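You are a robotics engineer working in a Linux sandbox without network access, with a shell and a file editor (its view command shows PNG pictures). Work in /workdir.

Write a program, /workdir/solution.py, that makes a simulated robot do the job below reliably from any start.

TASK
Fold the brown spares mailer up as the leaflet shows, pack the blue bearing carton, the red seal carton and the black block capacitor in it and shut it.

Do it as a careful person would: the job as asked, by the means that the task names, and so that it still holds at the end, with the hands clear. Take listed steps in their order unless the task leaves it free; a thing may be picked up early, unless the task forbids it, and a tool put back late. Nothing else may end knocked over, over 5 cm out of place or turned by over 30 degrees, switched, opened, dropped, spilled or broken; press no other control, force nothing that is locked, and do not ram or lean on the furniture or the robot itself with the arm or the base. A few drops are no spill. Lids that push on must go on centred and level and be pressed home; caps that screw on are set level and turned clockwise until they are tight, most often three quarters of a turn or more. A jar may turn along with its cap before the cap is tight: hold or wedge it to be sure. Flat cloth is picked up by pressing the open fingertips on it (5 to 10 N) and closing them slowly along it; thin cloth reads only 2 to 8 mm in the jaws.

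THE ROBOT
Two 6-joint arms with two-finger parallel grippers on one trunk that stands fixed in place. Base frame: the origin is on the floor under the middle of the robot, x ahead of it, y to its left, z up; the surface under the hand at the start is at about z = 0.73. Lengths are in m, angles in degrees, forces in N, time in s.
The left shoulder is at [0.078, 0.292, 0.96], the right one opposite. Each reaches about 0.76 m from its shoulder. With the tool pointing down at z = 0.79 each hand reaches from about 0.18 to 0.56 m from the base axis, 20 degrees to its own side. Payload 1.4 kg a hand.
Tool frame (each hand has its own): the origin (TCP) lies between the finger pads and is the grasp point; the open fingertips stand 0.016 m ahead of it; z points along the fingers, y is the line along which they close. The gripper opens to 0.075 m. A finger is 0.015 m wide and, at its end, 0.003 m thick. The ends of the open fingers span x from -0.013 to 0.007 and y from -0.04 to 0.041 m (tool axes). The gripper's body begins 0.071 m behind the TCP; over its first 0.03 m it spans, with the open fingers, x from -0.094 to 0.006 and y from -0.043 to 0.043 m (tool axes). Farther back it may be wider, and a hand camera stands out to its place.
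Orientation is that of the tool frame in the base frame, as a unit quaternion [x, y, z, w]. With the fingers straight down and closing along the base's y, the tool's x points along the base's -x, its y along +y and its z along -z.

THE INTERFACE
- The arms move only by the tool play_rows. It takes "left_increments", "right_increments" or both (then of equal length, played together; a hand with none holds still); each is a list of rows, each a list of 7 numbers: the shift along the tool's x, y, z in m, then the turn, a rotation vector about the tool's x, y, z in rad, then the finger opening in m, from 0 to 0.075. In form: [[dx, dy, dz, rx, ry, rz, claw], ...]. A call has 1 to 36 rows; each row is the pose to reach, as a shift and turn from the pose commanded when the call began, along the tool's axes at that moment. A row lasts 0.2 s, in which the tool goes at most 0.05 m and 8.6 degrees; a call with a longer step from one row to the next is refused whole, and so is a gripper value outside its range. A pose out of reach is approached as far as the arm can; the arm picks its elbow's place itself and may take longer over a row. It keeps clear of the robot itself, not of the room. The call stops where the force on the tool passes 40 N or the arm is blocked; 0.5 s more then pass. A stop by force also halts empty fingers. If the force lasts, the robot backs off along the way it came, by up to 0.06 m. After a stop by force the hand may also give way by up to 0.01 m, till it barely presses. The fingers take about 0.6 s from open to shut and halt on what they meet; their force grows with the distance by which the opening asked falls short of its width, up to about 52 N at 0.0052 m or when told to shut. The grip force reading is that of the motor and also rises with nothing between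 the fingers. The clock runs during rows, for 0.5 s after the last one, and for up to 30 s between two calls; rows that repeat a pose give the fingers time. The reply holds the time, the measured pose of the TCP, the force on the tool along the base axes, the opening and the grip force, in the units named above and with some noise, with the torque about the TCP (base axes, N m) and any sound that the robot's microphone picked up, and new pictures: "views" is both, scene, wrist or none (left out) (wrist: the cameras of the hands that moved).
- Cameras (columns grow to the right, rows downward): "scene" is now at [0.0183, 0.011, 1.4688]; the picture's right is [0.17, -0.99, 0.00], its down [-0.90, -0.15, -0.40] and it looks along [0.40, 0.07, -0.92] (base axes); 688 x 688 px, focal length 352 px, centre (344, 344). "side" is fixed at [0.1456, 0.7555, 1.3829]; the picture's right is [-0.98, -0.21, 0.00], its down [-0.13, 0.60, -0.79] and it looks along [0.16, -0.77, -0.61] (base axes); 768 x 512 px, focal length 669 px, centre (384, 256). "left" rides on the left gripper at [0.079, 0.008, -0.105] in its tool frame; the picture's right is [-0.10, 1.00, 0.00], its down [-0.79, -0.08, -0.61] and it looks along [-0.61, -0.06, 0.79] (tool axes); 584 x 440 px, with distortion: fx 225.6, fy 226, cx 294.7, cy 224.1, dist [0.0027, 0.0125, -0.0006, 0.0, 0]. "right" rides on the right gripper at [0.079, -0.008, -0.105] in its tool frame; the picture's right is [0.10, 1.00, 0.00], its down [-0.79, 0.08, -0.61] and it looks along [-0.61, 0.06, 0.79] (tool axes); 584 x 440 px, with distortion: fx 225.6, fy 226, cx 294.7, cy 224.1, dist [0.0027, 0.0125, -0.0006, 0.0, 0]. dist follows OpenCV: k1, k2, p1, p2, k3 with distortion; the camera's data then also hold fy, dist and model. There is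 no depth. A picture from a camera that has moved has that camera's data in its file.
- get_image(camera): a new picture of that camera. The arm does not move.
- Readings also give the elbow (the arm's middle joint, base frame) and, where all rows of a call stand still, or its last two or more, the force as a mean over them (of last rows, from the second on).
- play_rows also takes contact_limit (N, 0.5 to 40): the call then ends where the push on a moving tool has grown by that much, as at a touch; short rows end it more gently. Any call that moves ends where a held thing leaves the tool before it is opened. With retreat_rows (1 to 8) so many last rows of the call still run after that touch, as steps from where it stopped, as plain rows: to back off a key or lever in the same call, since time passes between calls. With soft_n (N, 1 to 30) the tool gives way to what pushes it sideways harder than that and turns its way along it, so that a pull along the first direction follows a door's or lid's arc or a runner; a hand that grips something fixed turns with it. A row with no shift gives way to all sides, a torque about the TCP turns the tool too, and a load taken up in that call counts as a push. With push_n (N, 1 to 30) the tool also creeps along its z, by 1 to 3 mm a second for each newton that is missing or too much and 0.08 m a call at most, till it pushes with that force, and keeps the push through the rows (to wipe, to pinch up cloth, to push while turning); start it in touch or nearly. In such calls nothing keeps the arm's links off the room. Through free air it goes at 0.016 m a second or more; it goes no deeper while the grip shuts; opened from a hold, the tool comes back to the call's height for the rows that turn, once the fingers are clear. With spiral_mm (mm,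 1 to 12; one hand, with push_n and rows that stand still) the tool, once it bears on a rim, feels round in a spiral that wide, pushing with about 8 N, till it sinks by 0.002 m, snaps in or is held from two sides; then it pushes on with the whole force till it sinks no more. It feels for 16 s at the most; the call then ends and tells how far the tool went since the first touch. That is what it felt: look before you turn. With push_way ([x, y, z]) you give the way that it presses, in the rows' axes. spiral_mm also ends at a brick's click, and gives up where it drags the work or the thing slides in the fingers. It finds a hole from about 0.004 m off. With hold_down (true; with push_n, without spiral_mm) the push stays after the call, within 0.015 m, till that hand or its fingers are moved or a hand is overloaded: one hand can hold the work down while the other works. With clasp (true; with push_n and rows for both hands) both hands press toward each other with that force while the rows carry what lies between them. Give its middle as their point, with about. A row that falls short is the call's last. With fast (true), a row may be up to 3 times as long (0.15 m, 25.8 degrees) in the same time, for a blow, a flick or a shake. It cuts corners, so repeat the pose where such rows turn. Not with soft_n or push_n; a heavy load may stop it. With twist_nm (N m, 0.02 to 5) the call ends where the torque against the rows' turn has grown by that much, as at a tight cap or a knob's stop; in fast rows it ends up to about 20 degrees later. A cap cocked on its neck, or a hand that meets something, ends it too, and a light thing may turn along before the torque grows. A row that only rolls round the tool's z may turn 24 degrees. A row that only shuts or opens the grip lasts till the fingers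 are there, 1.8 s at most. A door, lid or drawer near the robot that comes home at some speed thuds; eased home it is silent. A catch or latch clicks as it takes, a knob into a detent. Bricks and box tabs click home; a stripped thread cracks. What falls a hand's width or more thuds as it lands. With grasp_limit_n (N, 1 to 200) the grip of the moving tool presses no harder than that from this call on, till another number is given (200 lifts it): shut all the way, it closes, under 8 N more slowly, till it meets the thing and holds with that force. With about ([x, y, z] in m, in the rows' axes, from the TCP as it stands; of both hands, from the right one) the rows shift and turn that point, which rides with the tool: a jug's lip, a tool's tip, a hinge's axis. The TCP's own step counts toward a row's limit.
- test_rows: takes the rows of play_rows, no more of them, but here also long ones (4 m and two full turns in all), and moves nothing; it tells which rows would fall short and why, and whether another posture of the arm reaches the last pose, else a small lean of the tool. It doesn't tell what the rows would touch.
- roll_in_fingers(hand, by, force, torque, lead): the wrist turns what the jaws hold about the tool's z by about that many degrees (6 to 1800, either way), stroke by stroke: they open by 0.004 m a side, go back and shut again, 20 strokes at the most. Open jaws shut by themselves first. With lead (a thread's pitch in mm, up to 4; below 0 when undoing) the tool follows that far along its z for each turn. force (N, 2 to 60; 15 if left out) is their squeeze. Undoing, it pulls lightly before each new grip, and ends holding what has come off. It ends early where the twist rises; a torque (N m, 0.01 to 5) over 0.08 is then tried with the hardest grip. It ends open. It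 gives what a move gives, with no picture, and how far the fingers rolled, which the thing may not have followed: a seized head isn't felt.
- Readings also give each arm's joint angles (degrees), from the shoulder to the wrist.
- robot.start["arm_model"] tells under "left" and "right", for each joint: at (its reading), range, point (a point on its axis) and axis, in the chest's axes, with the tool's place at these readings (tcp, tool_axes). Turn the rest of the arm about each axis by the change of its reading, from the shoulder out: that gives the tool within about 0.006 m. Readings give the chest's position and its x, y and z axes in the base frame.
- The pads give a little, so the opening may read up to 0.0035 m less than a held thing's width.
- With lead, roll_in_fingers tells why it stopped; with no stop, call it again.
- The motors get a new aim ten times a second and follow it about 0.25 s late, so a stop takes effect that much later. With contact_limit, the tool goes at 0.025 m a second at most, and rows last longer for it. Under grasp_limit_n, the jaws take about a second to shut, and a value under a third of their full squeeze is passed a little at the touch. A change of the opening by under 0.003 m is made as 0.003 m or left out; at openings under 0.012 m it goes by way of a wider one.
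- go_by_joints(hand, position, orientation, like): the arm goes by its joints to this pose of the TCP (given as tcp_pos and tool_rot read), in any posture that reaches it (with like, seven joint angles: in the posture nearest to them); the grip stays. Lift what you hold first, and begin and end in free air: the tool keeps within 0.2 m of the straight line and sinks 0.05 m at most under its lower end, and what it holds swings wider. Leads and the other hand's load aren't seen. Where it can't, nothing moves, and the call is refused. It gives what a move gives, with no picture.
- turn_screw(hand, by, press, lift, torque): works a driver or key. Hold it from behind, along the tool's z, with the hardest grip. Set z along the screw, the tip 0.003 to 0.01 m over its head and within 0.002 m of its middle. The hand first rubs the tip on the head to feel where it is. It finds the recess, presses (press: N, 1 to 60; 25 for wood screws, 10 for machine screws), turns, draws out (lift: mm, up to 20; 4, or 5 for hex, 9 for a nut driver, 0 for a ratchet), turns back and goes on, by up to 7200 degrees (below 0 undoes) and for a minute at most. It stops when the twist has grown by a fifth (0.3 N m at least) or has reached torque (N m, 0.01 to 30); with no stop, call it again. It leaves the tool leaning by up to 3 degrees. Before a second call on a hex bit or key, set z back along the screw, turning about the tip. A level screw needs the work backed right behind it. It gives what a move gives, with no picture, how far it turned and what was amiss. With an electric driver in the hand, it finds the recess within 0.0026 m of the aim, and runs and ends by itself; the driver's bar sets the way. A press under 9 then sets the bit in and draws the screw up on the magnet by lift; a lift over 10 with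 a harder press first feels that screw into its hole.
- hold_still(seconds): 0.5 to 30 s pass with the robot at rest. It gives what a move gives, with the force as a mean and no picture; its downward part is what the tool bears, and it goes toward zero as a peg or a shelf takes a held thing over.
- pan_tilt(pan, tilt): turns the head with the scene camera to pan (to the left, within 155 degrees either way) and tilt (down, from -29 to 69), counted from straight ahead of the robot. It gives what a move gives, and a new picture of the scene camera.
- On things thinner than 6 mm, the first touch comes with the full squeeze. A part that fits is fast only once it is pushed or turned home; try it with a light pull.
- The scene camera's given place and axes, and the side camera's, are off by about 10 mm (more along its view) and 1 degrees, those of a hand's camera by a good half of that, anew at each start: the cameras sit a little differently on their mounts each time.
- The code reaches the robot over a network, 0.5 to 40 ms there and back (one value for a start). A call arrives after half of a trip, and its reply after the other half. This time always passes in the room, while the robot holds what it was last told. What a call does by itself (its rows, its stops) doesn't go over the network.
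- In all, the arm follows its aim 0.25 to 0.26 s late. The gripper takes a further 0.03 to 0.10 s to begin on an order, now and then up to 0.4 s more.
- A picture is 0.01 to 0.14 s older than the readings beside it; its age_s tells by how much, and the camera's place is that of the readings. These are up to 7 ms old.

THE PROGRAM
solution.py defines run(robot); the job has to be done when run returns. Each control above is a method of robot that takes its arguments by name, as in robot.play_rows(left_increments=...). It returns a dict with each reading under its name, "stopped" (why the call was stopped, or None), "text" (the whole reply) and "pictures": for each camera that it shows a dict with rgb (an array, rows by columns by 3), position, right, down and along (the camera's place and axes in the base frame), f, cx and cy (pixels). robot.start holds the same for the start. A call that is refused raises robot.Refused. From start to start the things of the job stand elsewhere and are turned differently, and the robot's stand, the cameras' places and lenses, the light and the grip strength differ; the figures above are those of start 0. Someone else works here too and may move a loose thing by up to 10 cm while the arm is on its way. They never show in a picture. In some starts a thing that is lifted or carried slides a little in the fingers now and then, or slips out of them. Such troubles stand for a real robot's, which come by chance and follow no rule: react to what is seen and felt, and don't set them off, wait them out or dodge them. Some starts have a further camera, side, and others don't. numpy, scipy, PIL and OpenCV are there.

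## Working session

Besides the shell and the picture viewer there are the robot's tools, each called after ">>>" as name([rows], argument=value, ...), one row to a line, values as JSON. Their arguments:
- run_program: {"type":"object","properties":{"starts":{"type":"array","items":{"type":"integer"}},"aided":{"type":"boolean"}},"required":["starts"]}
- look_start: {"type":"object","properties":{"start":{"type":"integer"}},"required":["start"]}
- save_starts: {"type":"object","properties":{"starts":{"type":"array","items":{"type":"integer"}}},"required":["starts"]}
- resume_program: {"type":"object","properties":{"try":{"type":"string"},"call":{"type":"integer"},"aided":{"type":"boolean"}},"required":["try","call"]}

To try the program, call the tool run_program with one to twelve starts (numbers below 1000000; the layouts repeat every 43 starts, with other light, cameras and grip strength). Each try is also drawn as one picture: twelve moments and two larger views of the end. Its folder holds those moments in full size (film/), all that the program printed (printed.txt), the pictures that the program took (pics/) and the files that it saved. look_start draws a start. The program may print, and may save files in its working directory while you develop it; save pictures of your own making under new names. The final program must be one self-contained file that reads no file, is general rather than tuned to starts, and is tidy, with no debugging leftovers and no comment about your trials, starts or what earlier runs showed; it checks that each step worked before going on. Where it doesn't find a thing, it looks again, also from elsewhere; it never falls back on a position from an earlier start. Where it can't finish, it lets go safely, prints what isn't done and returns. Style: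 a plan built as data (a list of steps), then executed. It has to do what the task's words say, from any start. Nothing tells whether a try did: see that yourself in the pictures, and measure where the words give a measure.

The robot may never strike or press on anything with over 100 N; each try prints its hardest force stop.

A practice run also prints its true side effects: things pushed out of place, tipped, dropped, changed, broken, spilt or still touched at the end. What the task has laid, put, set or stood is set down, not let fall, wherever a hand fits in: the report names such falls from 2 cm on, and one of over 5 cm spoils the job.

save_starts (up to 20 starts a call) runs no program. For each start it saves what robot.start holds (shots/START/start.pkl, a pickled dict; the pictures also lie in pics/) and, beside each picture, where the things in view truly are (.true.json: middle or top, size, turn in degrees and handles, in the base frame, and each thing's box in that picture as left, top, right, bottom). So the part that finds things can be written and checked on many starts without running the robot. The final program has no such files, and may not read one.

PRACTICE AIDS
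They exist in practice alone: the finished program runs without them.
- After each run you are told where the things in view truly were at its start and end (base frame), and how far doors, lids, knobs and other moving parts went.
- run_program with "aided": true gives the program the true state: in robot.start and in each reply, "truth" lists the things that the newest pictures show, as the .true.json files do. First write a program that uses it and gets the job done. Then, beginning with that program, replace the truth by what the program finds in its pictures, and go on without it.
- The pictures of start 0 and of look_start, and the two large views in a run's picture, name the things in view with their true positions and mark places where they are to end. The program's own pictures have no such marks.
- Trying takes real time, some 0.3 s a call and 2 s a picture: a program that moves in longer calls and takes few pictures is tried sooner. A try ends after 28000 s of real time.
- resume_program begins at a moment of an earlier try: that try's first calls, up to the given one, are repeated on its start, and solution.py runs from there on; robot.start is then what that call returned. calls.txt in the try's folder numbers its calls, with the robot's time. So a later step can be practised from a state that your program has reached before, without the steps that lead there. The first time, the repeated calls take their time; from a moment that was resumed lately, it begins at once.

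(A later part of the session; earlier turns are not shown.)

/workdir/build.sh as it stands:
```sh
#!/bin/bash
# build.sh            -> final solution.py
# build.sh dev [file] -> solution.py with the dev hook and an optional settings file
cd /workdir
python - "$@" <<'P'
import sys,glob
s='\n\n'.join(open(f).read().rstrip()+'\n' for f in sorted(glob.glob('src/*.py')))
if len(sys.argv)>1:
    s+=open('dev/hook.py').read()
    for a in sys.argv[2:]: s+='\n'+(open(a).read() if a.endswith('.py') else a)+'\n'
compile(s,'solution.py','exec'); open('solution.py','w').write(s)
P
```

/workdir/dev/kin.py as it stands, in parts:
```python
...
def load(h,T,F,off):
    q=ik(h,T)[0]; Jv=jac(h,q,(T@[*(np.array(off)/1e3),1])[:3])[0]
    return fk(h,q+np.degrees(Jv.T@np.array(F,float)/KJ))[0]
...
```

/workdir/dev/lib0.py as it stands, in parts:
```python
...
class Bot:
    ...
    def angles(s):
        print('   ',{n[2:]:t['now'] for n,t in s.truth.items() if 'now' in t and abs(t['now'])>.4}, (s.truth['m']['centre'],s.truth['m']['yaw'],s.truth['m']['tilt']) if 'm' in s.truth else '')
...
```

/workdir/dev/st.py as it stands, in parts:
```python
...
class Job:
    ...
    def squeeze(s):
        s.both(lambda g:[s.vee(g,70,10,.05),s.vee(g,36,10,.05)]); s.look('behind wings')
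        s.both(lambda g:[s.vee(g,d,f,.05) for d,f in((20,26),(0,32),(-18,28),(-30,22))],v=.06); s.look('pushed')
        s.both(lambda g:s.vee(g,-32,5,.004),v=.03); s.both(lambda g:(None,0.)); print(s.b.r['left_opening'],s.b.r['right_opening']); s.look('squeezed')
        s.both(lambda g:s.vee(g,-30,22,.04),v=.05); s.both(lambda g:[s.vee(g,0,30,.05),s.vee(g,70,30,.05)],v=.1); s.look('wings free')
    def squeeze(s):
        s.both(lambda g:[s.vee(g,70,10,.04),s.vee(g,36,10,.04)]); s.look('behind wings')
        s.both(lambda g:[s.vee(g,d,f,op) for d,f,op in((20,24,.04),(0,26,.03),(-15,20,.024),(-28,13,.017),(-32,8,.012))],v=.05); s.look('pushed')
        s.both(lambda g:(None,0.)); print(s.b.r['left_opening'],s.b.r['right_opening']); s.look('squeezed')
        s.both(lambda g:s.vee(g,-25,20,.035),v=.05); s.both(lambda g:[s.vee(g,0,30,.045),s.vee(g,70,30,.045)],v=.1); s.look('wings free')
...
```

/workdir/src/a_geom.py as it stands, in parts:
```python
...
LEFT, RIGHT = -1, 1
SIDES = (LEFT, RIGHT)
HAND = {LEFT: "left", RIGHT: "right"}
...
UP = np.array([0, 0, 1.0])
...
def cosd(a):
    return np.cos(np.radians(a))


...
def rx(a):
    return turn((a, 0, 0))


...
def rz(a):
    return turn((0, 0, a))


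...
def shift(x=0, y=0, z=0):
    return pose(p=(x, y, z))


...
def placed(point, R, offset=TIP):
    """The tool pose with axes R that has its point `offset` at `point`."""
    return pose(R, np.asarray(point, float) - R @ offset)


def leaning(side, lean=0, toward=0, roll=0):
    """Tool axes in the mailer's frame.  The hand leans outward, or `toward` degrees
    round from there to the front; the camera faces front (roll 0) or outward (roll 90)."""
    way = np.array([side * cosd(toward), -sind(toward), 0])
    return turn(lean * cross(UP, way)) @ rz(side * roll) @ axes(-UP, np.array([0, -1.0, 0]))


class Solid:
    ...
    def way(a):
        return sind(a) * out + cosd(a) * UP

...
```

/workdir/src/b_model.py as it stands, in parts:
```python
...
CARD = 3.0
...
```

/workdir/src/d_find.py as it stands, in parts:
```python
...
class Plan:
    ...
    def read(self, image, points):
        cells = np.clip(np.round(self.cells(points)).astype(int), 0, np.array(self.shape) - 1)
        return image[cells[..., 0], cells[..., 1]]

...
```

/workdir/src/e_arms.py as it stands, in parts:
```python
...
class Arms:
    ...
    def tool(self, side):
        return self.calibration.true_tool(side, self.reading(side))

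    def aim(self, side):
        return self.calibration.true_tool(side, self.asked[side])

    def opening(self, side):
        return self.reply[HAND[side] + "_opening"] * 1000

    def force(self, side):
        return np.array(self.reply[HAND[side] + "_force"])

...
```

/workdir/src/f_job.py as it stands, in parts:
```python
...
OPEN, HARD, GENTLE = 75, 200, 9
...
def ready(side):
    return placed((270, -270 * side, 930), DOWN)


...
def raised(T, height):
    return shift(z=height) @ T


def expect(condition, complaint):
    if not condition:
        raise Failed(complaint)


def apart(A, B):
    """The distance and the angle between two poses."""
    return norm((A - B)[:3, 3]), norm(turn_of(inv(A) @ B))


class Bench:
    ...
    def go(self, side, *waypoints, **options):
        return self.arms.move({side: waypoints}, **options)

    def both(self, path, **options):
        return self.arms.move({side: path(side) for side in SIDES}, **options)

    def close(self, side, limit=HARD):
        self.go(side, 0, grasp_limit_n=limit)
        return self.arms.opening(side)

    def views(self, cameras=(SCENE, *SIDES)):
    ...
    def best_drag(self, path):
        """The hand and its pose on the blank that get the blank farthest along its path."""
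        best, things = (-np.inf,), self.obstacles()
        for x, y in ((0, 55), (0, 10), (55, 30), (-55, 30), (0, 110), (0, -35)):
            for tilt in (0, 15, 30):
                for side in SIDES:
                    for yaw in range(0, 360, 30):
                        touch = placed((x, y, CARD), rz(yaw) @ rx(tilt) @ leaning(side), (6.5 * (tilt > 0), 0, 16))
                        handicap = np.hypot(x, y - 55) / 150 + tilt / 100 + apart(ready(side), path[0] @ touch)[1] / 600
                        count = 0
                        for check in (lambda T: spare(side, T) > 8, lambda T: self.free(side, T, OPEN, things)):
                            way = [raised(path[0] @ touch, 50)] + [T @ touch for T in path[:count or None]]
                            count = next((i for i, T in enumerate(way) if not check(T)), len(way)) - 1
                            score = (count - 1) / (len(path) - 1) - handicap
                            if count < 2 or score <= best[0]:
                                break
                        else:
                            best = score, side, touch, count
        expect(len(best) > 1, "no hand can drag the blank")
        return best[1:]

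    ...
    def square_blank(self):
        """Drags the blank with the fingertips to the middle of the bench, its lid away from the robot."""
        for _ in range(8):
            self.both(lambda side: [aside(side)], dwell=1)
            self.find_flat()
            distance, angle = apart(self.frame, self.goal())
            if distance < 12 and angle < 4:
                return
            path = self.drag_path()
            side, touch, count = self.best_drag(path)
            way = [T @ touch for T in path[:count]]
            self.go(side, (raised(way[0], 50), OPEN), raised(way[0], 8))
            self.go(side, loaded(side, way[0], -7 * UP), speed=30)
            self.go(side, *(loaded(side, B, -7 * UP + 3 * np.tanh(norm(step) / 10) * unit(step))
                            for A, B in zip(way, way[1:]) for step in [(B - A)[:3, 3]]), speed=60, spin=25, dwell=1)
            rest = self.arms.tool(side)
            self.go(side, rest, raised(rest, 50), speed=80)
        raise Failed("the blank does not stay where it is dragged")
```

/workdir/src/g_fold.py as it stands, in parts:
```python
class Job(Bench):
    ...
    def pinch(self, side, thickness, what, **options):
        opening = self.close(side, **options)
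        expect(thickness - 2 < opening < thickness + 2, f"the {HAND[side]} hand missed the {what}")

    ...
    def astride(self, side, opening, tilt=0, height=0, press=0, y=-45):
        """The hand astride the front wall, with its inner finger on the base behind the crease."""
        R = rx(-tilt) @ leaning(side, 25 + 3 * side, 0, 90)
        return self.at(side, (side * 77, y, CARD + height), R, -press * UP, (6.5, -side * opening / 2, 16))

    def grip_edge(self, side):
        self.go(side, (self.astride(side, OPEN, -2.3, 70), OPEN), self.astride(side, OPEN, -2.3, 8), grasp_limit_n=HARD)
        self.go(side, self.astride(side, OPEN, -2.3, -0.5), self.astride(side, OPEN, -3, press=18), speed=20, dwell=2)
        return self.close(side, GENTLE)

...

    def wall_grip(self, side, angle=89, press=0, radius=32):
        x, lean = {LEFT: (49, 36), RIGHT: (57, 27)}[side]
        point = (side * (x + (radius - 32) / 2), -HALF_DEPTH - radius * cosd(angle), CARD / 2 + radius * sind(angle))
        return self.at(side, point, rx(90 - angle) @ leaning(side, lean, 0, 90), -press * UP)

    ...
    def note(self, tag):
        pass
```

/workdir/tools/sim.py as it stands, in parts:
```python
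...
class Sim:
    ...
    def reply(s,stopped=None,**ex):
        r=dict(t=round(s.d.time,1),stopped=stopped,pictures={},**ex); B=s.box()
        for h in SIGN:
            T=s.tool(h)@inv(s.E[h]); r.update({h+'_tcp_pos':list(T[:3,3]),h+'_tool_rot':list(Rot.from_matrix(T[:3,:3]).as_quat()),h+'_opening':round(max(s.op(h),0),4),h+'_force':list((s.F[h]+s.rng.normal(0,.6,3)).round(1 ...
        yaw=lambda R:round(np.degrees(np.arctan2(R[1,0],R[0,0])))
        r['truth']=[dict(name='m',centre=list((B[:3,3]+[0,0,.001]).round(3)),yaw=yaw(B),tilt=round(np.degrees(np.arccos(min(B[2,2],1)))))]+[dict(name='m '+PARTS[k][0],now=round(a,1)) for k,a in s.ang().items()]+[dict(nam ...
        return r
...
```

```bash
cd /workdir; cat src/c_vision.py src/d_find.py
```

```text
# ---------------------------------------------------------------- pictures

class View:
    """A picture, its camera's pose and the bodies that may stand in its way."""

    def __init__(self, picture):
        self.rgb = cv2.GaussianBlur(np.asarray(picture["rgb"], np.float32), (0, 0), 0.6)
        self.given = pose(np.column_stack([picture[k] for k in ("right", "down", "along")]),
                          np.multiply(picture["position"], 1000))
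        self.given[:3, :3] = Rotation.from_matrix(self.given[:3, :3]).as_matrix()
        self.pose = self.given
        self.focal = np.array([picture["f"], picture.get("fy", picture["f"])])
        self.centre = np.array([picture["cx"], picture["cy"]]) - 0.5
        self.dist = np.array(picture.get("dist", np.zeros(5)), float)
        self.blockers = []
        self.bench = self.card = np.zeros(2)

    def project(self, points, camera=None):
        p = apply(inv(self.pose if camera is None else camera), points)
        xy = np.clip(p[:, :2] / np.maximum(p[:, 2:], 1e-3), -3, 3)
        k1, k2, p1, p2, k3 = self.dist
        x, y = xy.T
        r2 = x * x + y * y
        xy = xy * (1 + r2 * (k1 + r2 * (k2 + r2 * k3)))[:, None]
        xy += np.column_stack([2 * p1 * x * y + p2 * (r2 + 2 * x * x), p1 * (r2 + 2 * y * y) + 2 * p2 * x * y])
        return xy * self.focal + self.centre

    def rays(self, pixels):
        xy = cv2.undistortPoints(((np.asarray(pixels, float) - self.centre) / self.focal).reshape(-1, 1, 2),
                                 np.eye(3), self.dist).reshape(-1, 2)
        return unit(np.column_stack([xy, np.ones(len(xy))])) @ self.pose[:3, :3].T

    def holds(self, pixels, border=3):
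        return ((pixels > border) & (pixels < np.array(self.rgb.shape[1::-1]) - 1 - border)).all(-1)

    def colours(self, pixels):
        pixels = np.asarray(pixels, np.float32)
        rows = pixels.reshape(len(pixels), -1, 2)
        return cv2.remap(self.rgb, rows, None, cv2.INTER_LINEAR, borderMode=cv2.BORDER_REPLICATE).reshape(*pixels.shape[:-1], 3)

    def hidden(self, points, margin=6.0):
        """Which points the robot hides, or nearly."""
        eye = self.pose[:3, 3]
        far = norm(points - eye, axis=1)
        rays, near = (points - eye) / far[:, None], np.full(len(points), np.inf)
        for solid, T in self.blockers:
            near = np.minimum(near, solid.hit(T, eye, rays, margin))
        return near < far

    def plan(self, grid):
        """The colours at a grid of points, and which of the points are in sight."""
        pixels = self.project(grid.reshape(-1, 3)).reshape(*grid.shape[:2], 2)
        coarse = grid[1::3, 1::3]
        covered = self.hidden(coarse.reshape(-1, 3)).reshape(coarse.shape[:2])
        covered = cv2.resize(covered.astype(np.float32), grid.shape[1::-1]) > 0.1
        ahead = (grid - self.pose[:3, 3]) @ self.pose[:3, 2] > 20
        return self.colours(pixels), self.holds(pixels) & ahead & ~covered

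    def cardness(self, colours):
        """How much like the mailer's card colours are, from 0 to 1."""
        red, blue = np.moveaxis(hue(colours) - self.card, -1, 0)
        return np.exp(-(np.where(red < 0, red / 0.16, red / 0.3) ** 2 + np.where(blue < 0, blue / 0.26, blue / 0.4) ** 2) ** 2)

    def benchness(self, colours):
        """How much like the bench top colours are, from 0 to 1."""
        red, blue = np.moveaxis(hue(colours) - self.bench, -1, 0)
        return rise(-red, -0.17, -0.05) * rise(blue, -0.16, -0.06)


def rise(values, low, high):
    return np.clip((values - low) / (high - low), 0, 1)


def hue(colours):
    """The logarithms of red over green and of green over blue."""
    logs = np.log(colours + 4)
    return logs[..., :2] - logs[..., 1:]


def first_panel(frame, angles, eye, rays):
    """The distance to the mailer along each ray, and the number of the panel that is met."""
    far = np.array([PANELS[name].solid.hit(frame @ T, eye, rays) for name, T in unfold(angles).items()])
    return far.min(0), far.argmin(0)


class Outline:
    """The points on the rims of the mailer's panels that a view should show as edges."""

    def __init__(self, view, frame, angles):
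        eye, poses = view.pose[:3, 3], unfold(angles)
        owner = np.concatenate([np.full(len(p.rim), i) for i, p in enumerate(PANELS.values())])
        rim = np.concatenate([p.rim for p in PANELS.values()])
        T = np.array([frame @ P for P in poses.values()])[owner]
        local, along, out = (np.einsum("nij,nj->ni", T[:, :3, :3], rim[:, k]) for k in range(3))
        facing = np.einsum("ni,ni->n", unit(eye - local - T[:, :3, 3]), T[:, :3, 2])
        flat = rim[:, 0] + np.sign(facing)[:, None] * UP * CARD / 2
        points = np.einsum("nij,nj->ni", T[:, :3, :3], flat) + T[:, :3, 3]
        pixels = view.project(points)
        normals = unit(view.project(points + along) - pixels) @ np.array([[0, 1], [-1, 0]])
        normals *= np.sign(np.einsum("ni,ni->n", normals, view.project(points + out) - pixels))[:, None]
        keep = np.flatnonzero(view.holds(pixels) & (np.abs(facing) > 0.15) & ((points - eye) @ view.pose[:3, 2] > 30))
        keep = keep[~view.hidden(points[keep])]
        crease = np.zeros(0, bool)
        if len(keep):
            far = norm(points[keep] - eye, axis=1)
            step = np.maximum(2, 5 * view.focal[0] / far)[:, None] * normals[keep]
            inside, own = first_panel(frame, angles, eye, view.rays(pixels[keep] - step))
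            beyond, other = first_panel(frame, angles, eye, view.rays(pixels[keep] + step))
            faces = np.array([(frame @ P)[:3, 2] for P in poses.values()])
            level = np.abs(np.einsum("ni,ni->n", faces[own], faces[other])) > 0.94
            crease = np.isfinite(beyond)
            shown = (own == owner[keep]) & np.isfinite(inside) & ~(crease & (level | (beyond < far - 25)))
            keep, crease = keep[shown], crease[shown]
        self.owner, self.flat, self.pixels, self.normals = owner[keep], flat[keep], pixels[keep], normals[keep]
        self.on_card = crease

    def points(self, poses):
        T = poses[self.owner]
        return np.einsum("nij,nj->ni", T[:, :3, :3], self.flat) + T[:, :3, 3]

    def responses(self, view, reach):
        """Offsets along the normals, and how much like the expected edge the picture is at each."""
        offsets = np.arange(-reach - 2, reach + 2.25, 0.5)
        line = self.pixels[:, None] + offsets[None, :, None] * self.normals[:, None]
        sideways = (self.normals @ np.array([[0, 1], [-1, 0]]))[:, None]
        colours = sum(view.colours(line + k * sideways) for k in (-1, 0, 1)) / 3
        card, red = view.cardness(colours), colours[..., 0]
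        inner, outer = card[:, :-8], card[:, 8:]
        step = (red[:, 2:-6] - red[:, 6:-2]) / (np.maximum(red[:, :-8], red[:, 8:]).max(1, keepdims=True) + 10)
        rim = np.maximum(step, -0.5 * step) * inner * (1 - 0.8 * outer)
        return offsets[4:-4], np.where(self.on_card[:, None], np.abs(step) * inner * outer, rim), np.abs(step)

    def search(self, view, reach):
        """Where the picture has each edge, and how sure that is."""
        offsets, score, slope = self.responses(view, reach)
        peak = (slope[:, 1:-1] >= slope[:, :-2]) & (slope[:, 1:-1] >= slope[:, 2:])
        score = score[:, 1:-1] * peak
        best = (score * np.exp(-0.5 * (offsets[1:-1] / reach) ** 2)).argmax(1)
        rows = np.arange(len(best))
        a, b, c = (slope[rows, best + k] for k in range(3))
        found = offsets[best + 1] + 0.25 * np.clip((c - a) / (2 * b - a - c + 1e-6), -1, 1)
        return self.pixels + found[:, None] * self.normals, np.clip(score[rows, best] / 0.15, 0, 1)


def gauss_newton(misses, v, weigh):
    """One robust least-squares step; weigh(miss, round) gives the weight of each miss."""
    miss = misses(v)
    slopes = np.column_stack([(misses(v + 0.05 * e) - miss) / 0.05 for e in np.eye(len(v))])
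    step = np.zeros(len(v))
    for part in np.linspace(0, 1, 6):
        weights = weigh(miss + slopes @ step, part)
        normal = slopes.T * weights @ slopes
        step = -np.linalg.solve(normal, slopes.T @ (weights * miss))
    return v + step, weights, inv(normal)


class EdgeFit:
    """Fits the mailer to the edges in some views.  place(v) gives the mailer's frame and crease
    angles for the unknowns v, which lie within about `spread` of zero."""

    def __init__(self, views, place, spread, reaches):
        self.v, count = np.zeros(len(spread)), len(spread)
        for reach in reaches:
            self.outlines = [Outline(view, *place(self.v)) for view in views]
            seen = [(view, outline, *outline.search(view, reach))
                    for view, outline in zip(views, self.outlines) if len(outline.owner)]
            sure = np.concatenate([[]] + [s[3] for s in seen])

            def misses(v):
                frame, angles = place(v)
                poses = np.array([frame @ P for P in unfold(angles).values()])
                return np.concatenate([v / spread] + [((view.project(outline.points(poses)) - found) * outline.normals).sum(1)
                                                      for view, outline, found, _ in seen])

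            def weigh(miss, part):
                return np.r_[np.ones(count), sure / (1 + (miss[count:] * 4 ** part / reach) ** 2) ** 2]

            self.v, weights, self.covariance = gauss_newton(misses, self.v, weigh)
        self.weights, self.owner = weights[count:], np.concatenate([o.owner for o in self.outlines])
        self.support = self.weights.sum()
        self.share = self.support / max(len(self.weights), 1)
        self.frame, self.angles = place(self.v)


def locate(views, frame, angles, creases):
    """The mailer's frame and crease angles as the views show them; creases tells how far each may be off."""
    def place(v):
        return frame @ nudge((v[0], v[1], 0, 0, 0, v[2])), {**angles, **{name: angles[name] + d for name, d in zip(creases, v[3:])}}

    fit = EdgeFit(views, place, (8, 8, 3, *creases.values()), (12, 9, 6, 4, 4))
    return fit.frame, fit.angles
# ---------------------------------------------------------------- finding things on the bench

class Plan:
    """A level grid over the bench: rows go along x, columns along y."""

    def __init__(self, xs, ys, step, height=0.0):
        self.step, self.origin = step, np.array([xs[0], ys[0]])
        self.x, self.y = np.meshgrid(np.arange(*xs, step), np.arange(*ys, step), indexing="ij")
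        self.grid, self.shape = np.stack([self.x, self.y, np.full(self.x.shape, BENCH + height)], -1), self.x.shape

    def cells(self, points):
        return (np.asarray(points)[..., :2] - self.origin) / self.step

    def mask(self, polygons, grown=0):
        mask = np.zeros(self.shape, np.uint8)
        for polygon in polygons:
            cv2.fillConvexPoly(mask, np.round(self.cells(polygon)[:, ::-1] * 16).astype(np.int32), 1, shift=4)
        return self.distance(mask) <= grown

    def distance(self, mask):
        return np.minimum(cv2.distanceTransform((mask == 0).astype(np.uint8), cv2.DIST_L2, 5), 1e4) * self.step

    def read(self, image, points):
        cells = np.clip(np.round(self.cells(points)).astype(int), 0, np.array(self.shape) - 1)
        return image[cells[..., 0], cells[..., 1]]

    def match(self, thing, ground, shown, polygons, ring):
        """How much the inside of a shape looks like the thing and a ring round it like the ground."""
        half = (np.abs(np.vstack(polygons)[:, :2]).max() + ring) // self.step + 1
        stamp = Plan(*[(-half * self.step, (half + 0.5) * self.step)] * 2, self.step)
        inside = stamp.mask(polygons)

        def mean(like, kernel):
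            kernel = (kernel / kernel.sum()).astype(np.float32)
            total, weight = (cv2.filter2D(image.astype(np.float32), -1, kernel, borderType=cv2.BORDER_CONSTANT)
                             for image in (like * shown, shown))
            return total / np.maximum(weight, 0.75)

        return mean(thing, inside) + mean(ground, stamp.mask(polygons, ring) & ~inside) - 1

    def best(self, thing, ground, shown, shape_at, yaws, ring, allowed=True):
        """The score and pose of the best match of a shape that may be turned by any of the yaws."""
        found = []
        for yaw in yaws:
            scores = np.where(allowed, self.match(thing, ground, shown, shape_at(yaw), ring), -1)
            found.append((scores.max(), on_bench(self.x.flat[scores.argmax()], self.y.flat[scores.argmax()], yaw)))
        return max(found, key=lambda pair: pair[0])


def whole_bench(step, height=0.0):
    return Plan((40, 860), (-620, 640), step, height)


def footprint(frame):
    return [apply(frame, np.pad(panel.outline, ((0, 0), (0, 1)))) for panel in PANELS.values()]


def greenest(hues):
    """The middle of the greenest cluster of hues, which is the bench's."""
    return np.median(hues[np.abs(hues[:, 0] - np.percentile(hues[:, 0], 18)) < 0.09], axis=0)


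def guess_hues(view):
    """The hues of bench and card, roughly, before it is known where the blank lies."""
    colours, shown = view.plan(Plan((330, 600), (-320, 450), 6).grid)
    bench = greenest(hue(colours[shown] if shown.sum() > 50 else colours.reshape(-1, 3)))
    return bench, bench + (0.35, 0.16)


def measure_hues(views, frame):
    """The hues of bench and card in views of a flat blank whose place is known."""
    plan = Plan(*[(c - 300, c + 300) for c in frame[:2, 3]], 6)
    outside = plan.distance(plan.mask(footprint(frame)))
    inside = plan.distance(outside > 0) > 10
    looks = [view.plan(plan.grid) for view in views]
    around, card = (np.vstack([hue(colours[shown & where]) for colours, shown in looks])
                    for where in ((outside > 15) & (outside < 70), inside))
    return greenest(around), np.median(card, axis=0)


def find_blank(view):
    """Where the flat blank lies, or None."""
    plan = whole_bench(5, CARD)
    colours, shown = view.plan(plan.grid)
    like = view.cardness(colours)
    _, frame = plan.best(like, 1 - like, shown, lambda yaw: footprint(pose(rz(yaw))), range(-180, 180, 5), 25)
    camera, fit = sight_blank(view, frame)
    if fit.share < 0.4 or fit.support < 30:
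        return None
    return on_bench(*fit.frame[:2, 3], yaw_of(fit.frame))


def sight_blank(view, frame, search=0):
    """The camera pose from which a flat blank at `frame` would look as it does in the view."""
    camera, outline = view.pose, Outline(view, frame, {})
    if search and len(outline.owner):
        moves = np.mgrid[-search:search + 1:4, -search:search + 1:4].reshape(2, -1).T
        inside, outside = (view.cardness(view.colours(outline.pixels + way * outline.normals + moves[:, None])) for way in (-6, 6))
        right, down = np.degrees(moves[(inside - outside).mean(1).argmax()] / view.focal) * 0.8
        camera = camera @ nudge((0, 0, 0, down, -right, 0))
    fit = EdgeFit([view], lambda v: (view.pose @ inv(camera @ nudge(v)) @ frame, {}), (12, 12, 12, 3, 3, 3),
                  (20, 16, 12, 8, 5, 4, 3) if search else (8, 5, 4, 3, 3))
    return camera @ nudge(fit.v), fit


class Part:
    """One of the things to pack: its size (it is held across the first), and its place in the box."""

    def __init__(self, name, side, size, slot, lean, likeness):
        self.name, self.side, self.size, self.slot, self.lean, self.likeness = name, side, size, slot, lean, likeness
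        self.solid = Solid(block((-size[0] / 2, size[0] / 2), (-size[1] / 2, size[1] / 2), (0, size[2])))
        self.period = 90 if size[0] == size[1] else 180
        self.span = size[0] + 24

    def footprint(self, frame):
        return apply(frame, self.solid.corners[[0, 2, 6, 4]])

    def shadow(self, frame, eye):
        """The outline in the plane of its top that the part has for a camera."""
        corners, top = apply(frame, self.solid.corners), frame[2, 3] + self.size[2]
        flat = (eye + (corners - eye) * ((top - eye[2]) / (corners[:, 2:] - eye[2])))[:, :2]
        return flat[ConvexHull(flat).vertices]

    def match(self, view, plan, around, yaws, allowed):
        colours, shown = view.plan(plan.grid)
        like = self.likeness(*np.moveaxis(hue(colours) - view.bench, -1, 0))
        ground = np.maximum(view.benchness(colours), 0.7 * view.cardness(colours))
        return plan.best(like, ground, shown, lambda yaw: [self.shadow(around @ pose(rz(yaw)), view.pose[:3, 3]) - around[:2, 3]],
                         yaws, 9, allowed)

    def find_near(self, view, frame, radius, step):
        """The score and pose of the part within a radius of where it is thought to be."""
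        x, y = frame[:2, 3]
        half = radius + 60
        plan = Plan((x - half, x + half), (y - half, y + half), step, self.size[2])
        near = np.hypot(plan.x - x, plan.y - y) <= radius
        return self.match(view, plan, on_bench(x, y, 0), np.arange(0, self.period, 2.5 * step), near)

    def find(self, view):
        """The score and pose of the part anywhere within its hand's reach."""
        plan = whole_bench(4, self.size[2] / 2)
        within = norm((plan.grid - shoulder(self.side))[..., :2], axis=-1) < 730
        _, frame = self.match(view, plan, on_bench(*view.pose[:2, 3], 0), range(0, self.period, 30), within)
        return self.find_near(view, frame, 14, 2)


def greyness(red, blue):
    return rise(-np.hypot(red - 0.15, blue + 0.17), -0.17, -0.09)


def blueness(red, blue):
    return np.maximum(rise(-blue, 0.25, 0.38), 0.3 * greyness(red, blue))


def redness(red, blue):
    return np.maximum(rise(red, 0.25, 0.4) * rise(0.1 * red - blue, 0, 0.1), 0.3 * greyness(red, blue))


BLUE = Part("blue bearing carton", LEFT, (44, 44, 17), -44, 7, blueness)
RED = Part("red seal carton", LEFT, (38, 38, 20), 6, 0, redness)
BLACK = Part("black block capacitor", RIGHT, (32, 48, 19), 50, -7, greyness)
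PARTS = (BLUE, RED, BLACK)
```

```bash
cd /workdir; python - <<'P'
import re
s=open('src/f_job.py').read()
s=s.replace('''        self.go(side, 0, grasp_limit_n=limit)
        return self.arms.opening(side)
''','''        """Shuts the fingers till they rest, and returns their opening."""
        for _ in range(5):
            before = self.arms.opening(side)
            self.go(side, 0, grasp_limit_n=limit)
            if before - self.arms.opening(side) < 1 and self.arms.squeeze(side) > 1.5:
                break
        return self.arms.opening(side)
''')
s=s.replace('''        for x, y in ((0, 55), (0, 10), (55, 30), (-55, 30), (0, 110), (0, -35)):
            for tilt in (0, 15, 30):
                for side in SIDES:
                    for yaw in range(0, 360, 30):
                        touch = placed((x, y, CARD), rz(yaw) @ rx(tilt) @ leaning(side), (6.5 * (tilt > 0), 0, 16))
                        handicap = np.hypot(x, y - 55) / 150 + tilt / 100 + apart(ready(side), path[0] @ touch)[1] / 600
''','''        for x in (125, -125, 193, -193):
            for tilt in (0, 15, 30):
                for side in SIDES:
                    for yaw in (90, 270, 65, 115, 245, 295):
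                        touch = placed((x, 0, CARD), rz(yaw) @ rx(tilt) @ leaning(side), (6.5 * (tilt > 0), 0, 16))
                        handicap = abs(x) / 500 + tilt / 100 + apart(ready(side), path[0] @ touch)[1] / 600
''')
s=s.replace('''-7 * UP + 3 * np.tanh''','''-7 * UP + 4 * np.tanh''')
s=s.replace('''            rest = self.arms.tool(side)
            self.go(side, rest, raised(rest, 50), speed=80)
''','''            lag = (way[-1] - self.arms.tool(side))[:2, 3]
            self.note(f"lag {lag} {apart(way[-1], self.arms.tool(side))[1]:.0f} {HAND[side]} {touch[0, 3]:.0f} {count}/{len(path)}")
            self.go(side, shift(*np.clip(lag, -25, 25)) @ self.arms.aim(side), speed=60, dwell=1)
            rest = self.arms.tool(side)
            self.go(side, rest, raised(rest, 50), speed=80)
''')
open('src/f_job.py','w').write(s)
s=open('src/e_arms.py').read()
s=s.replace('''    def force(self, side):''','''    def squeeze(self, side):
        return self.reply[HAND[side] + "_finger_force"]

    def force(self, side):''')
open('src/e_arms.py','w').write(s)
s=open('src/g_fold.py').read()
a=s.index('    def grip_edge'); b=s.index('    def wall_grip')
s=s[:a]+'''    def tip_front(self, side, tilt):
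        """A hand grips the front wall by its edge, takes it over from the other hand and tips it up."""
        expect(self.close(side, GENTLE) > 63 * cosd(tilt), "the fingers missed the front wall's edge")
        self.note("gripped")
        self.go(-side, OPEN, grasp_limit_n=HARD)
        self.go(-side, self.astride(-side, OPEN, -3, press=18), spin=15)
        for share in (0.4, 0.7, 1):
            self.go(side, self.astride(side, self.arms.opening(side), tilt * share, press=18), spin=15, dwell=1)
        self.note(tilt)
        expect(self.arms.opening(side) > 60 * cosd(tilt), "the front wall's edge slipped from the fingers")

    def raise_front(self):
        """The hands take turns at the wall's edge till one can shut on the wall, which stands it up."""
        self.both(lambda side: [(self.astride(side, OPEN, -2.3, 70), OPEN), self.astride(side, OPEN, -2.3, 8)], grasp_limit_n=HARD)
        self.both(lambda side: [self.astride(side, OPEN, -2.3, -0.5), self.astride(side, OPEN, -3, press=18)], speed=20, dwell=2)
        self.tip_front(RIGHT, 9)
        self.tip_front(LEFT, 28)
        self.close(RIGHT, GENTLE)
        self.note("third")
        self.go(LEFT, OPEN, grasp_limit_n=HARD)
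        self.go(LEFT, self.astride(LEFT, OPEN, 28), self.astride(LEFT, OPEN, 20, 90), ready(LEFT))
        self.go(RIGHT, *((self.astride(RIGHT, opening, press=12, y=y), opening) for opening, y in ((45, -46), (30, -47), (15, -48), (3, -49.5))),
                speed=40, grasp_limit_n=HARD)
        self.pinch(RIGHT, CARD, "front wall")
        self.angles["front"] = 90

'''+s[b:]
open('src/g_fold.py','w').write(s)
P
python - <<'P'
import pickle
L=pickle.load(open('/workdir/runs/062_start29/log.pkl','rb'))
print(list(L[-1][3].keys()))
for n,name,kw,r in L:
    if kw.get('grasp_limit_n')==9: print(n,[ (round(r[h+'_opening']*1e3,1), r[h+'_finger_force']) for h in ('left','right')], r['t'])
P
grep -n "grasp_limit" dev/st.py | head -20
```

```text
['stopped', 'taken']
41 [(74.9, 0.1), (31.7, 9.4)] 59.6
68 [(68.0, 8.9), (72.9, 0.1)] 110.5
36:        s.go(h,[(s.hold_pose(g,a,r=110),.04),s.hold_pose(g,a)]); s.go(h,(None,0.),grasp_limit_n=200)
66:        s.go(h,(None,0.),grasp_limit_n=200); print(s.b.r[h+'_opening']); s.look('pinched')
98:        s.go(h,[(s.ear_grip(g,b,e,d=70),.05),s.ear_grip(g,b,e)]); s.look('at ear'); s.go(h,(None,0.),grasp_limit_n=200); s.look('ear held')
113:        s.go(h,(None,0.),grasp_limit_n=200); print(s.b.r[h+'_opening']); s.look('pinched')
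130:        s.go(h,(None,0.),grasp_limit_n=200); print(s.b.r[h+'_opening']); s.look('pinched')
134:        s.go(h,(s.ears_pose(g,14,26,92),.014)); s.go(h,(s.ears_pose(g,14,26,90),0),grasp_limit_n=200); s.look('both ears')
136:        h=HAND_OF[g]; s.go(h,s.ears_pose(g,14,26,F=10)); s.go(h,(None,0),grasp_limit_n=7); s.look('light')
138:        s.go(h,(None,0.),grasp_limit_n=200); s.go(h,s.ears_pose(g,7,8,F=10)); s.look('hard')
151:        s.go(h,(s.ears_pose(g,14,26,91),.014)); s.go(h,(s.ears_pose(g,14,26,90),0),grasp_limit_n=6); s.look('light')
153:        s.go(h,(None,0.),grasp_limit_n=200); s.go(h,s.ears_pose(g,7,8,F=3)); s.look('hard')
167:        s.go(h,[(pose(p=(0,0,.05))@T,.075)]); s.go(h,T,v=.08); s.go(h,(None,0.),grasp_limit_n=9); print(s.b.r[h+'_opening'],s.b.r[h+'_finger_force']); return T,t
182:        s.both(lambda g:[(s.wing_grip(g,0,back=90),.04),s.wing_grip(g,0)]); s.look('at wings'); s.both(lambda g:(None,0.),grasp_limit_n=200); s.look('wings held')
204:        s.both(lambda g:[(s.wing_grip(g,0,L,back=90),.04),s.wing_grip(g,0,L)]); s.look('at wings'); s.both(lambda g:(None,0.),grasp_limit_n=200); s.look('wings held')
219:        s.both(lambda g:[(s.wing_grip(g,0,L,back=90),.04),s.wing_grip(g,0,L)]); s.look('at wings'); s.both(lambda g:(None,0.),grasp_limit_n=200); s.look('wings held')
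268:        h=HAND_OF[g]; s.go(h,[(s.wall_pose(g,60),.036),s.wall_pose(g)]); s.go(h,(None,0.),grasp_limit_n=200)
302:        h=HAND_OF[g]; s.go(h,[(s.T(h,(g*130,-70,140),rx(25)@Rh(g,0)),.036),s.wall_pose(g)@pose(p=(0,0,-.055)),s.wall_pose(g)]); s.go(h,(None,0.),grasp_limit_n=200)
375:        h=HAND_OF[g]; s.go(h,[(s.tuck_grip(g,0,0,70),.05),s.tuck_grip(g,0,0)]); s.go(h,(None,0.),grasp_limit_n=200); s.see('tuck held')
391:        h=HAND_OF[g]; s.go(h,[(s.T(h,(g*130,-80,130),rx(40)@Rh(g,0)),.036),s.wall_pose(g)@pose(p=(0,0,-.06)),s.wall_pose(g)]); s.go(h,(None,0.),grasp_limit_n=200)
393:        h=HAND_OF[g]; s.go(h,[(s.tuck_grip(g,0,0,70),.05),s.tuck_grip(g,0,0)]); s.go(h,(None,0.),grasp_limit_n=200); s.see('tuck held')
401:        h=HAND_OF[g]; s.go(h,[(s.T(h,(g*140,-20,125),rx(40)@Rh(g,0)),.036),s.wall_pose(g,45),s.wall_pose(g)]); s.go(h,(None,0.),grasp_limit_n=200)
```

```bash
cd /workdir; python - <<'P'
s=open('src/f_job.py').read()
s=s.replace('''            before = self.arms.opening(side)
            self.go(side, 0, grasp_limit_n=limit)
            if before - self.arms.opening(side) < 1 and self.arms.squeeze(side) > 1.5:
''','''            self.go(side, 0, grasp_limit_n=limit)
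            if self.arms.squeeze(side) > 0.7 * min(limit, 20):
''')
open('src/f_job.py','w').write(s)
P
./build.sh dev "CHEAT=True"
```

```text
(no output)
```

>>> run_program(starts=[29,31], aided=true)

```text
start 29: the program ran to its end; ended at 166 s after 128 calls; force stops 0; side effects: none; picture: runs/063_start29/film.png
truly, at the start (base frame, m): brown spares mailer middle [0.42, -0.002, 0.731], turned -89.0 degrees; blue bearing carton middle [0.528, 0.243, 0.738], turned 72.0 degrees; brown spares mailer inside top [0.424, -0.002, 0.733], turned -89.0 degrees; red seal carton middle [0.53, 0.33, 0.74], turned -118.0 degrees; black block capacitor middle [0.648, -0.285, 0.739], turned 131.0 degrees; brown spares mailer right front ear middle [0.341, -0.116, 0.731], turned to -0.0 degrees (shut 90.0, open 0.0); brown spares mailer right wall top middle [0.424, -0.161, 0.731], turned to -0.0 degrees (shut 90.0, open 0.0); brown spares mailer right outer wall middle [0.423, -0.127, 0.731], turned to -0.0 degrees (shut 90.0, open 0.0); brown spares mailer right inner wall middle [0.425, -0.195, 0.731], turned to -0.0 degrees (shut 90.0, open 0.0); brown spares mailer right back ear middle [0.504, -0.112, 0.731], turned to 0.0 degrees (shut 90.0, open 0.0); brown spares mailer front wall middle [0.337, -0.004, 0.731], turned to 0.0 degrees (shut 90.0, open 0.0); brown spares mailer back wall middle [0.503, 0.001, 0.731], turned to -0.0 degrees (shut 90.0, open 0.0); brown spares mailer right lid wing middle [0.587, -0.102, 0.731], turned to 0.0 degrees (shut 90.0, open 0.0); large former block middle [0.42, 0.49, 0.736], turned -8.0 degrees; brown spares mailer left front ear middle [0.335, 0.109, 0.731], turned to -0.0 degrees (shut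 90.0, open 0.0); brown spares mailer lid middle [0.584, 0.003, 0.731], turned to -0.0 degrees (shut 90.0, open 0.0)
truly, at the end (base frame, m): brown spares mailer middle [0.373, 0.005, 0.732], turned -94.0 degrees; blue bearing carton middle [0.528, 0.243, 0.738], turned 72.0 degrees; brown spares mailer inside top [0.377, 0.005, 0.733], turned -94.0 degrees; red seal carton middle [0.53, 0.33, 0.74], turned -118.0 degrees; black block capacitor middle [0.59, -0.282, 0.739], turned -178.0 degrees; brown spares mailer right outer wall middle [0.365, -0.119, 0.732], turned to -0.0 degrees (shut 90.0, open 0.0); brown spares mailer right wall top middle [0.363, -0.154, 0.732], turned to 0.1 degrees (shut 90.0, open 0.0); brown spares mailer right inner wall middle [0.36, -0.188, 0.732], turned to 0.0 degrees (shut 90.0, open 0.0); brown spares mailer right front ear middle [0.284, -0.102, 0.732], turned to 0.0 degrees (shut 90.0, open 0.0); brown spares mailer right back ear middle [0.447, -0.112, 0.732], turned to 0.0 degrees (shut 90.0, open 0.0); brown spares mailer front wall middle [0.29, 0.011, 0.732], turned to 0.0 degrees (shut 90.0, open 0.0); brown spares mailer back wall middle [0.456, 0.0, 0.732], turned to -0.0 degrees (shut 90.0, open 0.0); brown spares mailer right lid wing middle [0.53, -0.11, 0.732], turned to 0.0 degrees (shut 90.0, open 0.0); brown spares mailer lid middle [0.537, -0.005, 0.732], turned to 0.0 degrees (shut 90.0, open 0.0); brown spares mailer left outer wall middle [0.38, 0.13, 0.732], turned to -0.0 degrees (shut 90.0, open 0.0); brown spares mailer left front ear middle [0.298, 0.123, 0.732], turned to 0.0 degrees (shut 90.0, open 0.0)
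truly, parts that move: brown spares mailer right front ear turns from 90 (shut) to 0 (open) degrees: -0 at the start, -0 to -0 on the way, 0 at the end; brown spares mailer right wall top turns from 90 (shut) to 0 (open) degrees: -0 at the start, -0 to 0.1 on the way, 0.1 at the end; brown spares mailer right outer wall turns from 90 (shut) to 0 (open) degrees: -0 at the start, -0 to -0 on the way, -0 at the end; brown spares mailer right inner wall turns from 90 (shut) to 0 (open) degrees: -0 at the start, -0 to -0 on the way, 0 at the end; brown spares mailer right back ear turns from 90 (shut) to 0 (open) degrees: 0 at the start, 0 to 0 on the way, 0 at the end; brown spares mailer front wall turns from 90 (shut) to 0 (open) degrees: 0 at the start, 0 to 0 on the way, 0 at the end; brown spares mailer back wall turns from 90 (shut) to 0 (open) degrees: -0 at the start, -0 to -0 on the way, -0 at the end; brown spares mailer right lid wing turns from 90 (shut) to 0 (open) degrees: 0 at the start, 0 to 0 on the way, 0 at the end
5 [36] move the black block capac: 
   flat 419,-10,-90/420,-2,-89
   [53] lag [1.7 1.6] 1 right 125 3/3:  r73.6[1,4,8]
   flat 392,-2,-96/392,5,-95
   [63] lag [-1.7 -4. ] 2 right 125 3/3:  r73.3[-1,4,10]
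   flat 378,-2,-96/378,5,-95
   [73] lag [-2.2 -4. ] 2 right 125 2/2:  r73.6[-1,5,9]
   flat 376,-2,-96/376,5,-95
   [83] lag [-2.6 -2.8] 1 right 125 2/2:  r73.6[1,2,6]
   flat 376,-2,-96/376,5,-95
   [93] lag [-0.6 -2.5] 1 right 125 2/2:  r73.6[-1,3,9]
   flat 375,-2,-96/375,5,-95
   [103] lag [-3.3 -4.2] 1 right 125 2/2:  r73.6[-2,4,11]
   flat 375,-2,-96/375,5,-95
   [113] lag [-2.2 -3.9] 1 right 125 2/2:  r73.6[-1,4,8]
   flat 374,-2,-95/375,5,-94
   [123] lag [-0.7 -3.1] 1 right 125 2/2:  r73.6[-1,3,8]
FAILED at 6 square the blank [125]: Failed('the blank does not stay where it is dragged')
   374,-2,-95/373,5,-94

start 31: the program ran to its end; ended at 211 s after 132 calls; force stops 0; side effects: none; picture: runs/063_start31/film.png
truly, at the start (base frame, m): brown spares mailer middle [0.39, 0.012, 0.731], turned 73.0 degrees; blue bearing carton middle [0.295, 0.384, 0.738], turned 135.0 degrees; brown spares mailer inside top [0.386, 0.014, 0.733], turned 73.0 degrees; red seal carton middle [0.305, 0.294, 0.74], turned -173.0 degrees; black block capacitor middle [0.391, -0.312, 0.739], turned 51.0 degrees; brown spares mailer left back ear middle [0.279, -0.071, 0.731], turned to 0.0 degrees (shut 90.0, open 0.0); brown spares mailer left outer wall middle [0.353, -0.107, 0.731], turned to -0.0 degrees (shut 90.0, open 0.0); brown spares mailer left wall top middle [0.343, -0.14, 0.731], turned to -0.0 degrees (shut 90.0, open 0.0); brown spares mailer left inner wall middle [0.333, -0.173, 0.731], turned to -0.0 degrees (shut 90.0, open 0.0); brown spares mailer left lid wing middle [0.202, -0.04, 0.731], turned to 0.0 degrees (shut 90.0, open 0.0); brown spares mailer left front ear middle [0.435, -0.119, 0.731], turned to -0.0 degrees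 (shut 90.0, open 0.0); brown spares mailer back wall middle [0.31, 0.037, 0.731], turned to -0.0 degrees (shut 90.0, open 0.0); brown spares mailer lid middle [0.233, 0.061, 0.731], turned to -0.0 degrees (shut 90.0, open 0.0); brown spares mailer front wall middle [0.469, -0.012, 0.731], turned to 0.0 degrees (shut 90.0, open 0.0); brown spares mailer right lid wing middle [0.264, 0.161, 0.731], turned to 0.0 degrees (shut 90.0, open 0.0); brown spares mailer right back ear middle [0.345, 0.144, 0.731], turned to 0.0 degrees (shut 90.0, open 0.0)
truly, at the end (base frame, m): brown spares mailer middle [0.219, -0.137, 0.732], turned -2.0 degrees; blue bearing carton middle [0.295, 0.384, 0.738], turned 135.0 degrees; brown spares mailer inside top [0.219, -0.133, 0.733], turned -2.0 degrees; red seal carton middle [0.459, 0.372, 0.74], turned -80.0 degrees; black block capacitor middle [0.5, -0.31, 0.739], turned -1.0 degrees; brown spares mailer front wall middle [0.217, -0.22, 0.732], turned to 0.0 degrees (shut 90.0, open 0.0); brown spares mailer right front ear middle [0.329, -0.222, 0.732], turned to 0.0 degrees (shut 90.0, open 0.0); brown spares mailer left front ear middle [0.104, -0.216, 0.732], turned to 0.0 degrees (shut 90.0, open 0.0); brown spares mailer right outer wall middle [0.344, -0.141, 0.732], turned to 0.0 degrees (shut 90.0, open 0.0); large former block middle [0.32, 0.54, 0.736], turned -8.0 degrees; brown spares mailer right wall top middle [0.379, -0.142, 0.732], turned to 0.1 degrees (shut 90.0, open 0.0); brown spares mailer tuck flap middle [0.226, 0.105, 0.731], turned to 0.0 degrees (shut 90.0, open 0.0); brown spares mailer right inner wall middle [0.413, -0.143, 0.732], turned to 0.0 degrees (shut 90.0, open 0.0); brown spares mailer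 left outer wall middle [0.094, -0.134, 0.731], turned to -0.6 degrees (shut 90.0, open 0.0); brown spares mailer back wall middle [0.222, -0.054, 0.732], turned to -0.0 degrees (shut 90.0, open 0.0); brown spares mailer right back ear middle [0.334, -0.059, 0.732], turned to 0.0 degrees (shut 90.0, open 0.0)
truly, parts that move: brown spares mailer left back ear turns from 90 (shut) to 0 (open) degrees: 0 at the start, 0 to 0 on the way, 0 at the end; brown spares mailer left outer wall turns from 90 (shut) to 0 (open) degrees: -0 at the start, -0.9 to -0 on the way, -0.6 at the end; brown spares mailer left wall top turns from 90 (shut) to 0 (open) degrees: -0 at the start, -0 to -0 on the way, 0 at the end; brown spares mailer left inner wall turns from 90 (shut) to 0 (open) degrees: -0 at the start, -0 to -0 on the way, 0 at the end; brown spares mailer left lid wing turns from 90 (shut) to 0 (open) degrees: 0 at the start, 0 to 0 on the way, 0 at the end; brown spares mailer left front ear turns from 90 (shut) to 0 (open) degrees: -0 at the start, -0 to -0 on the way, 0 at the end; brown spares mailer back wall turns from 90 (shut) to 0 (open) degrees: -0 at the start, -0 to -0 on the way, -0 at the end; brown spares mailer lid turns from 90 (shut) to 0 (open) degrees: -0 at the start, -0 to -0 on the way, 0 at the end
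   [43] STOP stopped in row 2 (left hand): the force on the tool changed by as much as was asked; the commanded p
4 [36] move the red seal carton a: 
5 [45] move the black block capac: 
   flat 395,12,72/390,12,73
   [63] lag [ 0.1 -1.7] 1 left 123 15/15:  l74.1[-1,-3,6] r55.9[0,0,0]
   flat 334,-108,18/328,-110,18
   [73] lag [ 1.8 -1.9] 1 right 125 11/11:  r73.7[3,-1,6]
   flat 267,-133,-4/261,-135,-4
   [83] lag [ 1.7 -3.6] 1 right 125 9/9:  
   flat 251,-140,-4/245,-143,-4
   [93] lag [ 1.4 -4. ] 1 right 125 9/9:  r73.7[1,-3,5]
   flat 246,-145,-5/239,-148,-5
   [103] lag [ 0.5 -3.8] 1 right 125 9/9:  
   flat 244,-144,-5/238,-147,-5
   [113] lag [ 2.2 -4. ] 2 right 125 9/9:  
   flat 237,-142,-4/230,-144,-4
   [123] lag [ 0.2 -1.2] 1 right 125 9/9:  r73.7[3,-2,7]
FAILED at 6 square the blank [129]: Failed('the blank is not to be seen')
   237,-142,-4/219,-137,-2
```

```bash
cd /workdir; ls runs/063_start29/pics | tail -32 | tr '\n' ' '; python - <<'P'
import pickle,numpy as np
np.set_printoptions(precision=1,suppress=True,linewidth=200)
L=pickle.load(open('/workdir/runs/063_start29/log.pkl','rb'))
for n,name,kw,r in L:
    if name=='play_rows' and 46<n<80: print(n,len(kw.get('right_increments',[])),np.array(r['right_tcp_pos'])*1e3,r['right_force'],r['right_torque'])
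P
grep -n -i "drag\|def slide\|def push" dev/st.py | head
```

```text
109_scene.json 109_scene.png 113_scene.json 113_scene.png 114_left.json 114_left.png 115_right.json 115_right.png 120_scene.json 120_scene.png 124_scene.json 124_scene.png 125_left.json 125_left.png 126_right.json 126_right.png 130_scene.json 130_scene.png 134_scene.json 134_scene.png 135_left.json 135_left.png 136_right.json 136_right.png 140_scene.json 140_scene.png 143_scene.json 143_scene.png 144_left.json 144_left.png 145_right.json 145_right.png 50 13 [ 421.2 -125.   760.3] [-0.6, -0.4, 0.4] [-0.02, 0.03, -0.01]
51 3 [ 420.9 -128.1  749.4] [-1.0, -1.5, 6.0] [0.08, -0.2, -0.03]
52 8 [ 359.4 -117.4  749.5] [4.2, -0.8, 7.7] [-0.08, 0.11, 0.01]
54 2 [ 359.4 -117.   749.7] [1.6, -2.4, 7.9] [0.16, -0.29, -0.15]
55 5 [ 359.1 -117.7  799.4] [0.5, 0.1, -0.4] [-0.02, -0.03, 0.0]
56 11 [ 274.5 -323.   985.3] [-0.3, -0.2, -0.1] [0.01, -0.01, -0.02]
60 12 [ 379.4 -116.7  757.7] [0.3, 0.4, -0.6] [0.0, -0.01, -0.03]
61 2 [ 380.  -115.1  747.7] [0.7, 0.2, 6.6] [-0.04, 0.02, -0.04]
62 4 [ 362.5 -111.1  748.1] [4.1, 0.2, 10.1] [0.1, 0.29, -0.09]
64 2 [ 362.1 -111.6  748. ] [3.4, 0.9, 10.2] [0.14, 0.3, -0.11]
65 5 [ 361.4 -111.2  796.5] [-0.2, 0.5, -0.1] [-0.03, -0.01, 0.01]
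66 11 [ 275.8 -323.4  985.4] [1.7, -0.7, 0.2] [0.0, -0.01, 0.0]
70 12 [ 365.2 -116.8  758.1] [0.1, 0.8, 0.8] [0.0, 0.03, -0.03]
71 2 [ 366.1 -115.2  748.1] [2.1, 0.8, 7.4] [0.12, 0.25, -0.04]
72 3 [ 363.  -111.   748.4] [4.6, 0.3, 9.3] [0.09, 0.26, -0.08]
74 2 [ 362.8 -112.   748.8] [3.8, 2.2, 10.4] [0.09, 0.27, -0.13]
75 5 [ 361.7 -112.3  798.2] [1.0, -0.1, -0.8] [-0.01, 0.01, 0.0]
76 11 [ 278.9 -324.   985.3] [0.5, -0.1, -0.5] [0.02, 0.01, -0.03]
135:    def drag(s,g):
137:        for y,z,F in((12,18,5),(9,10,6)): s.go(h,s.ears_pose(g,y,z,F=F),v=.03,hold=1); s.look('drag')
148:    def drag(s,g):
152:        for y,z,F in((12,18,3),(9,10,6)): s.go(h,s.ears_pose(g,y,z,F=F),v=.03,hold=1); s.look('drag')
```

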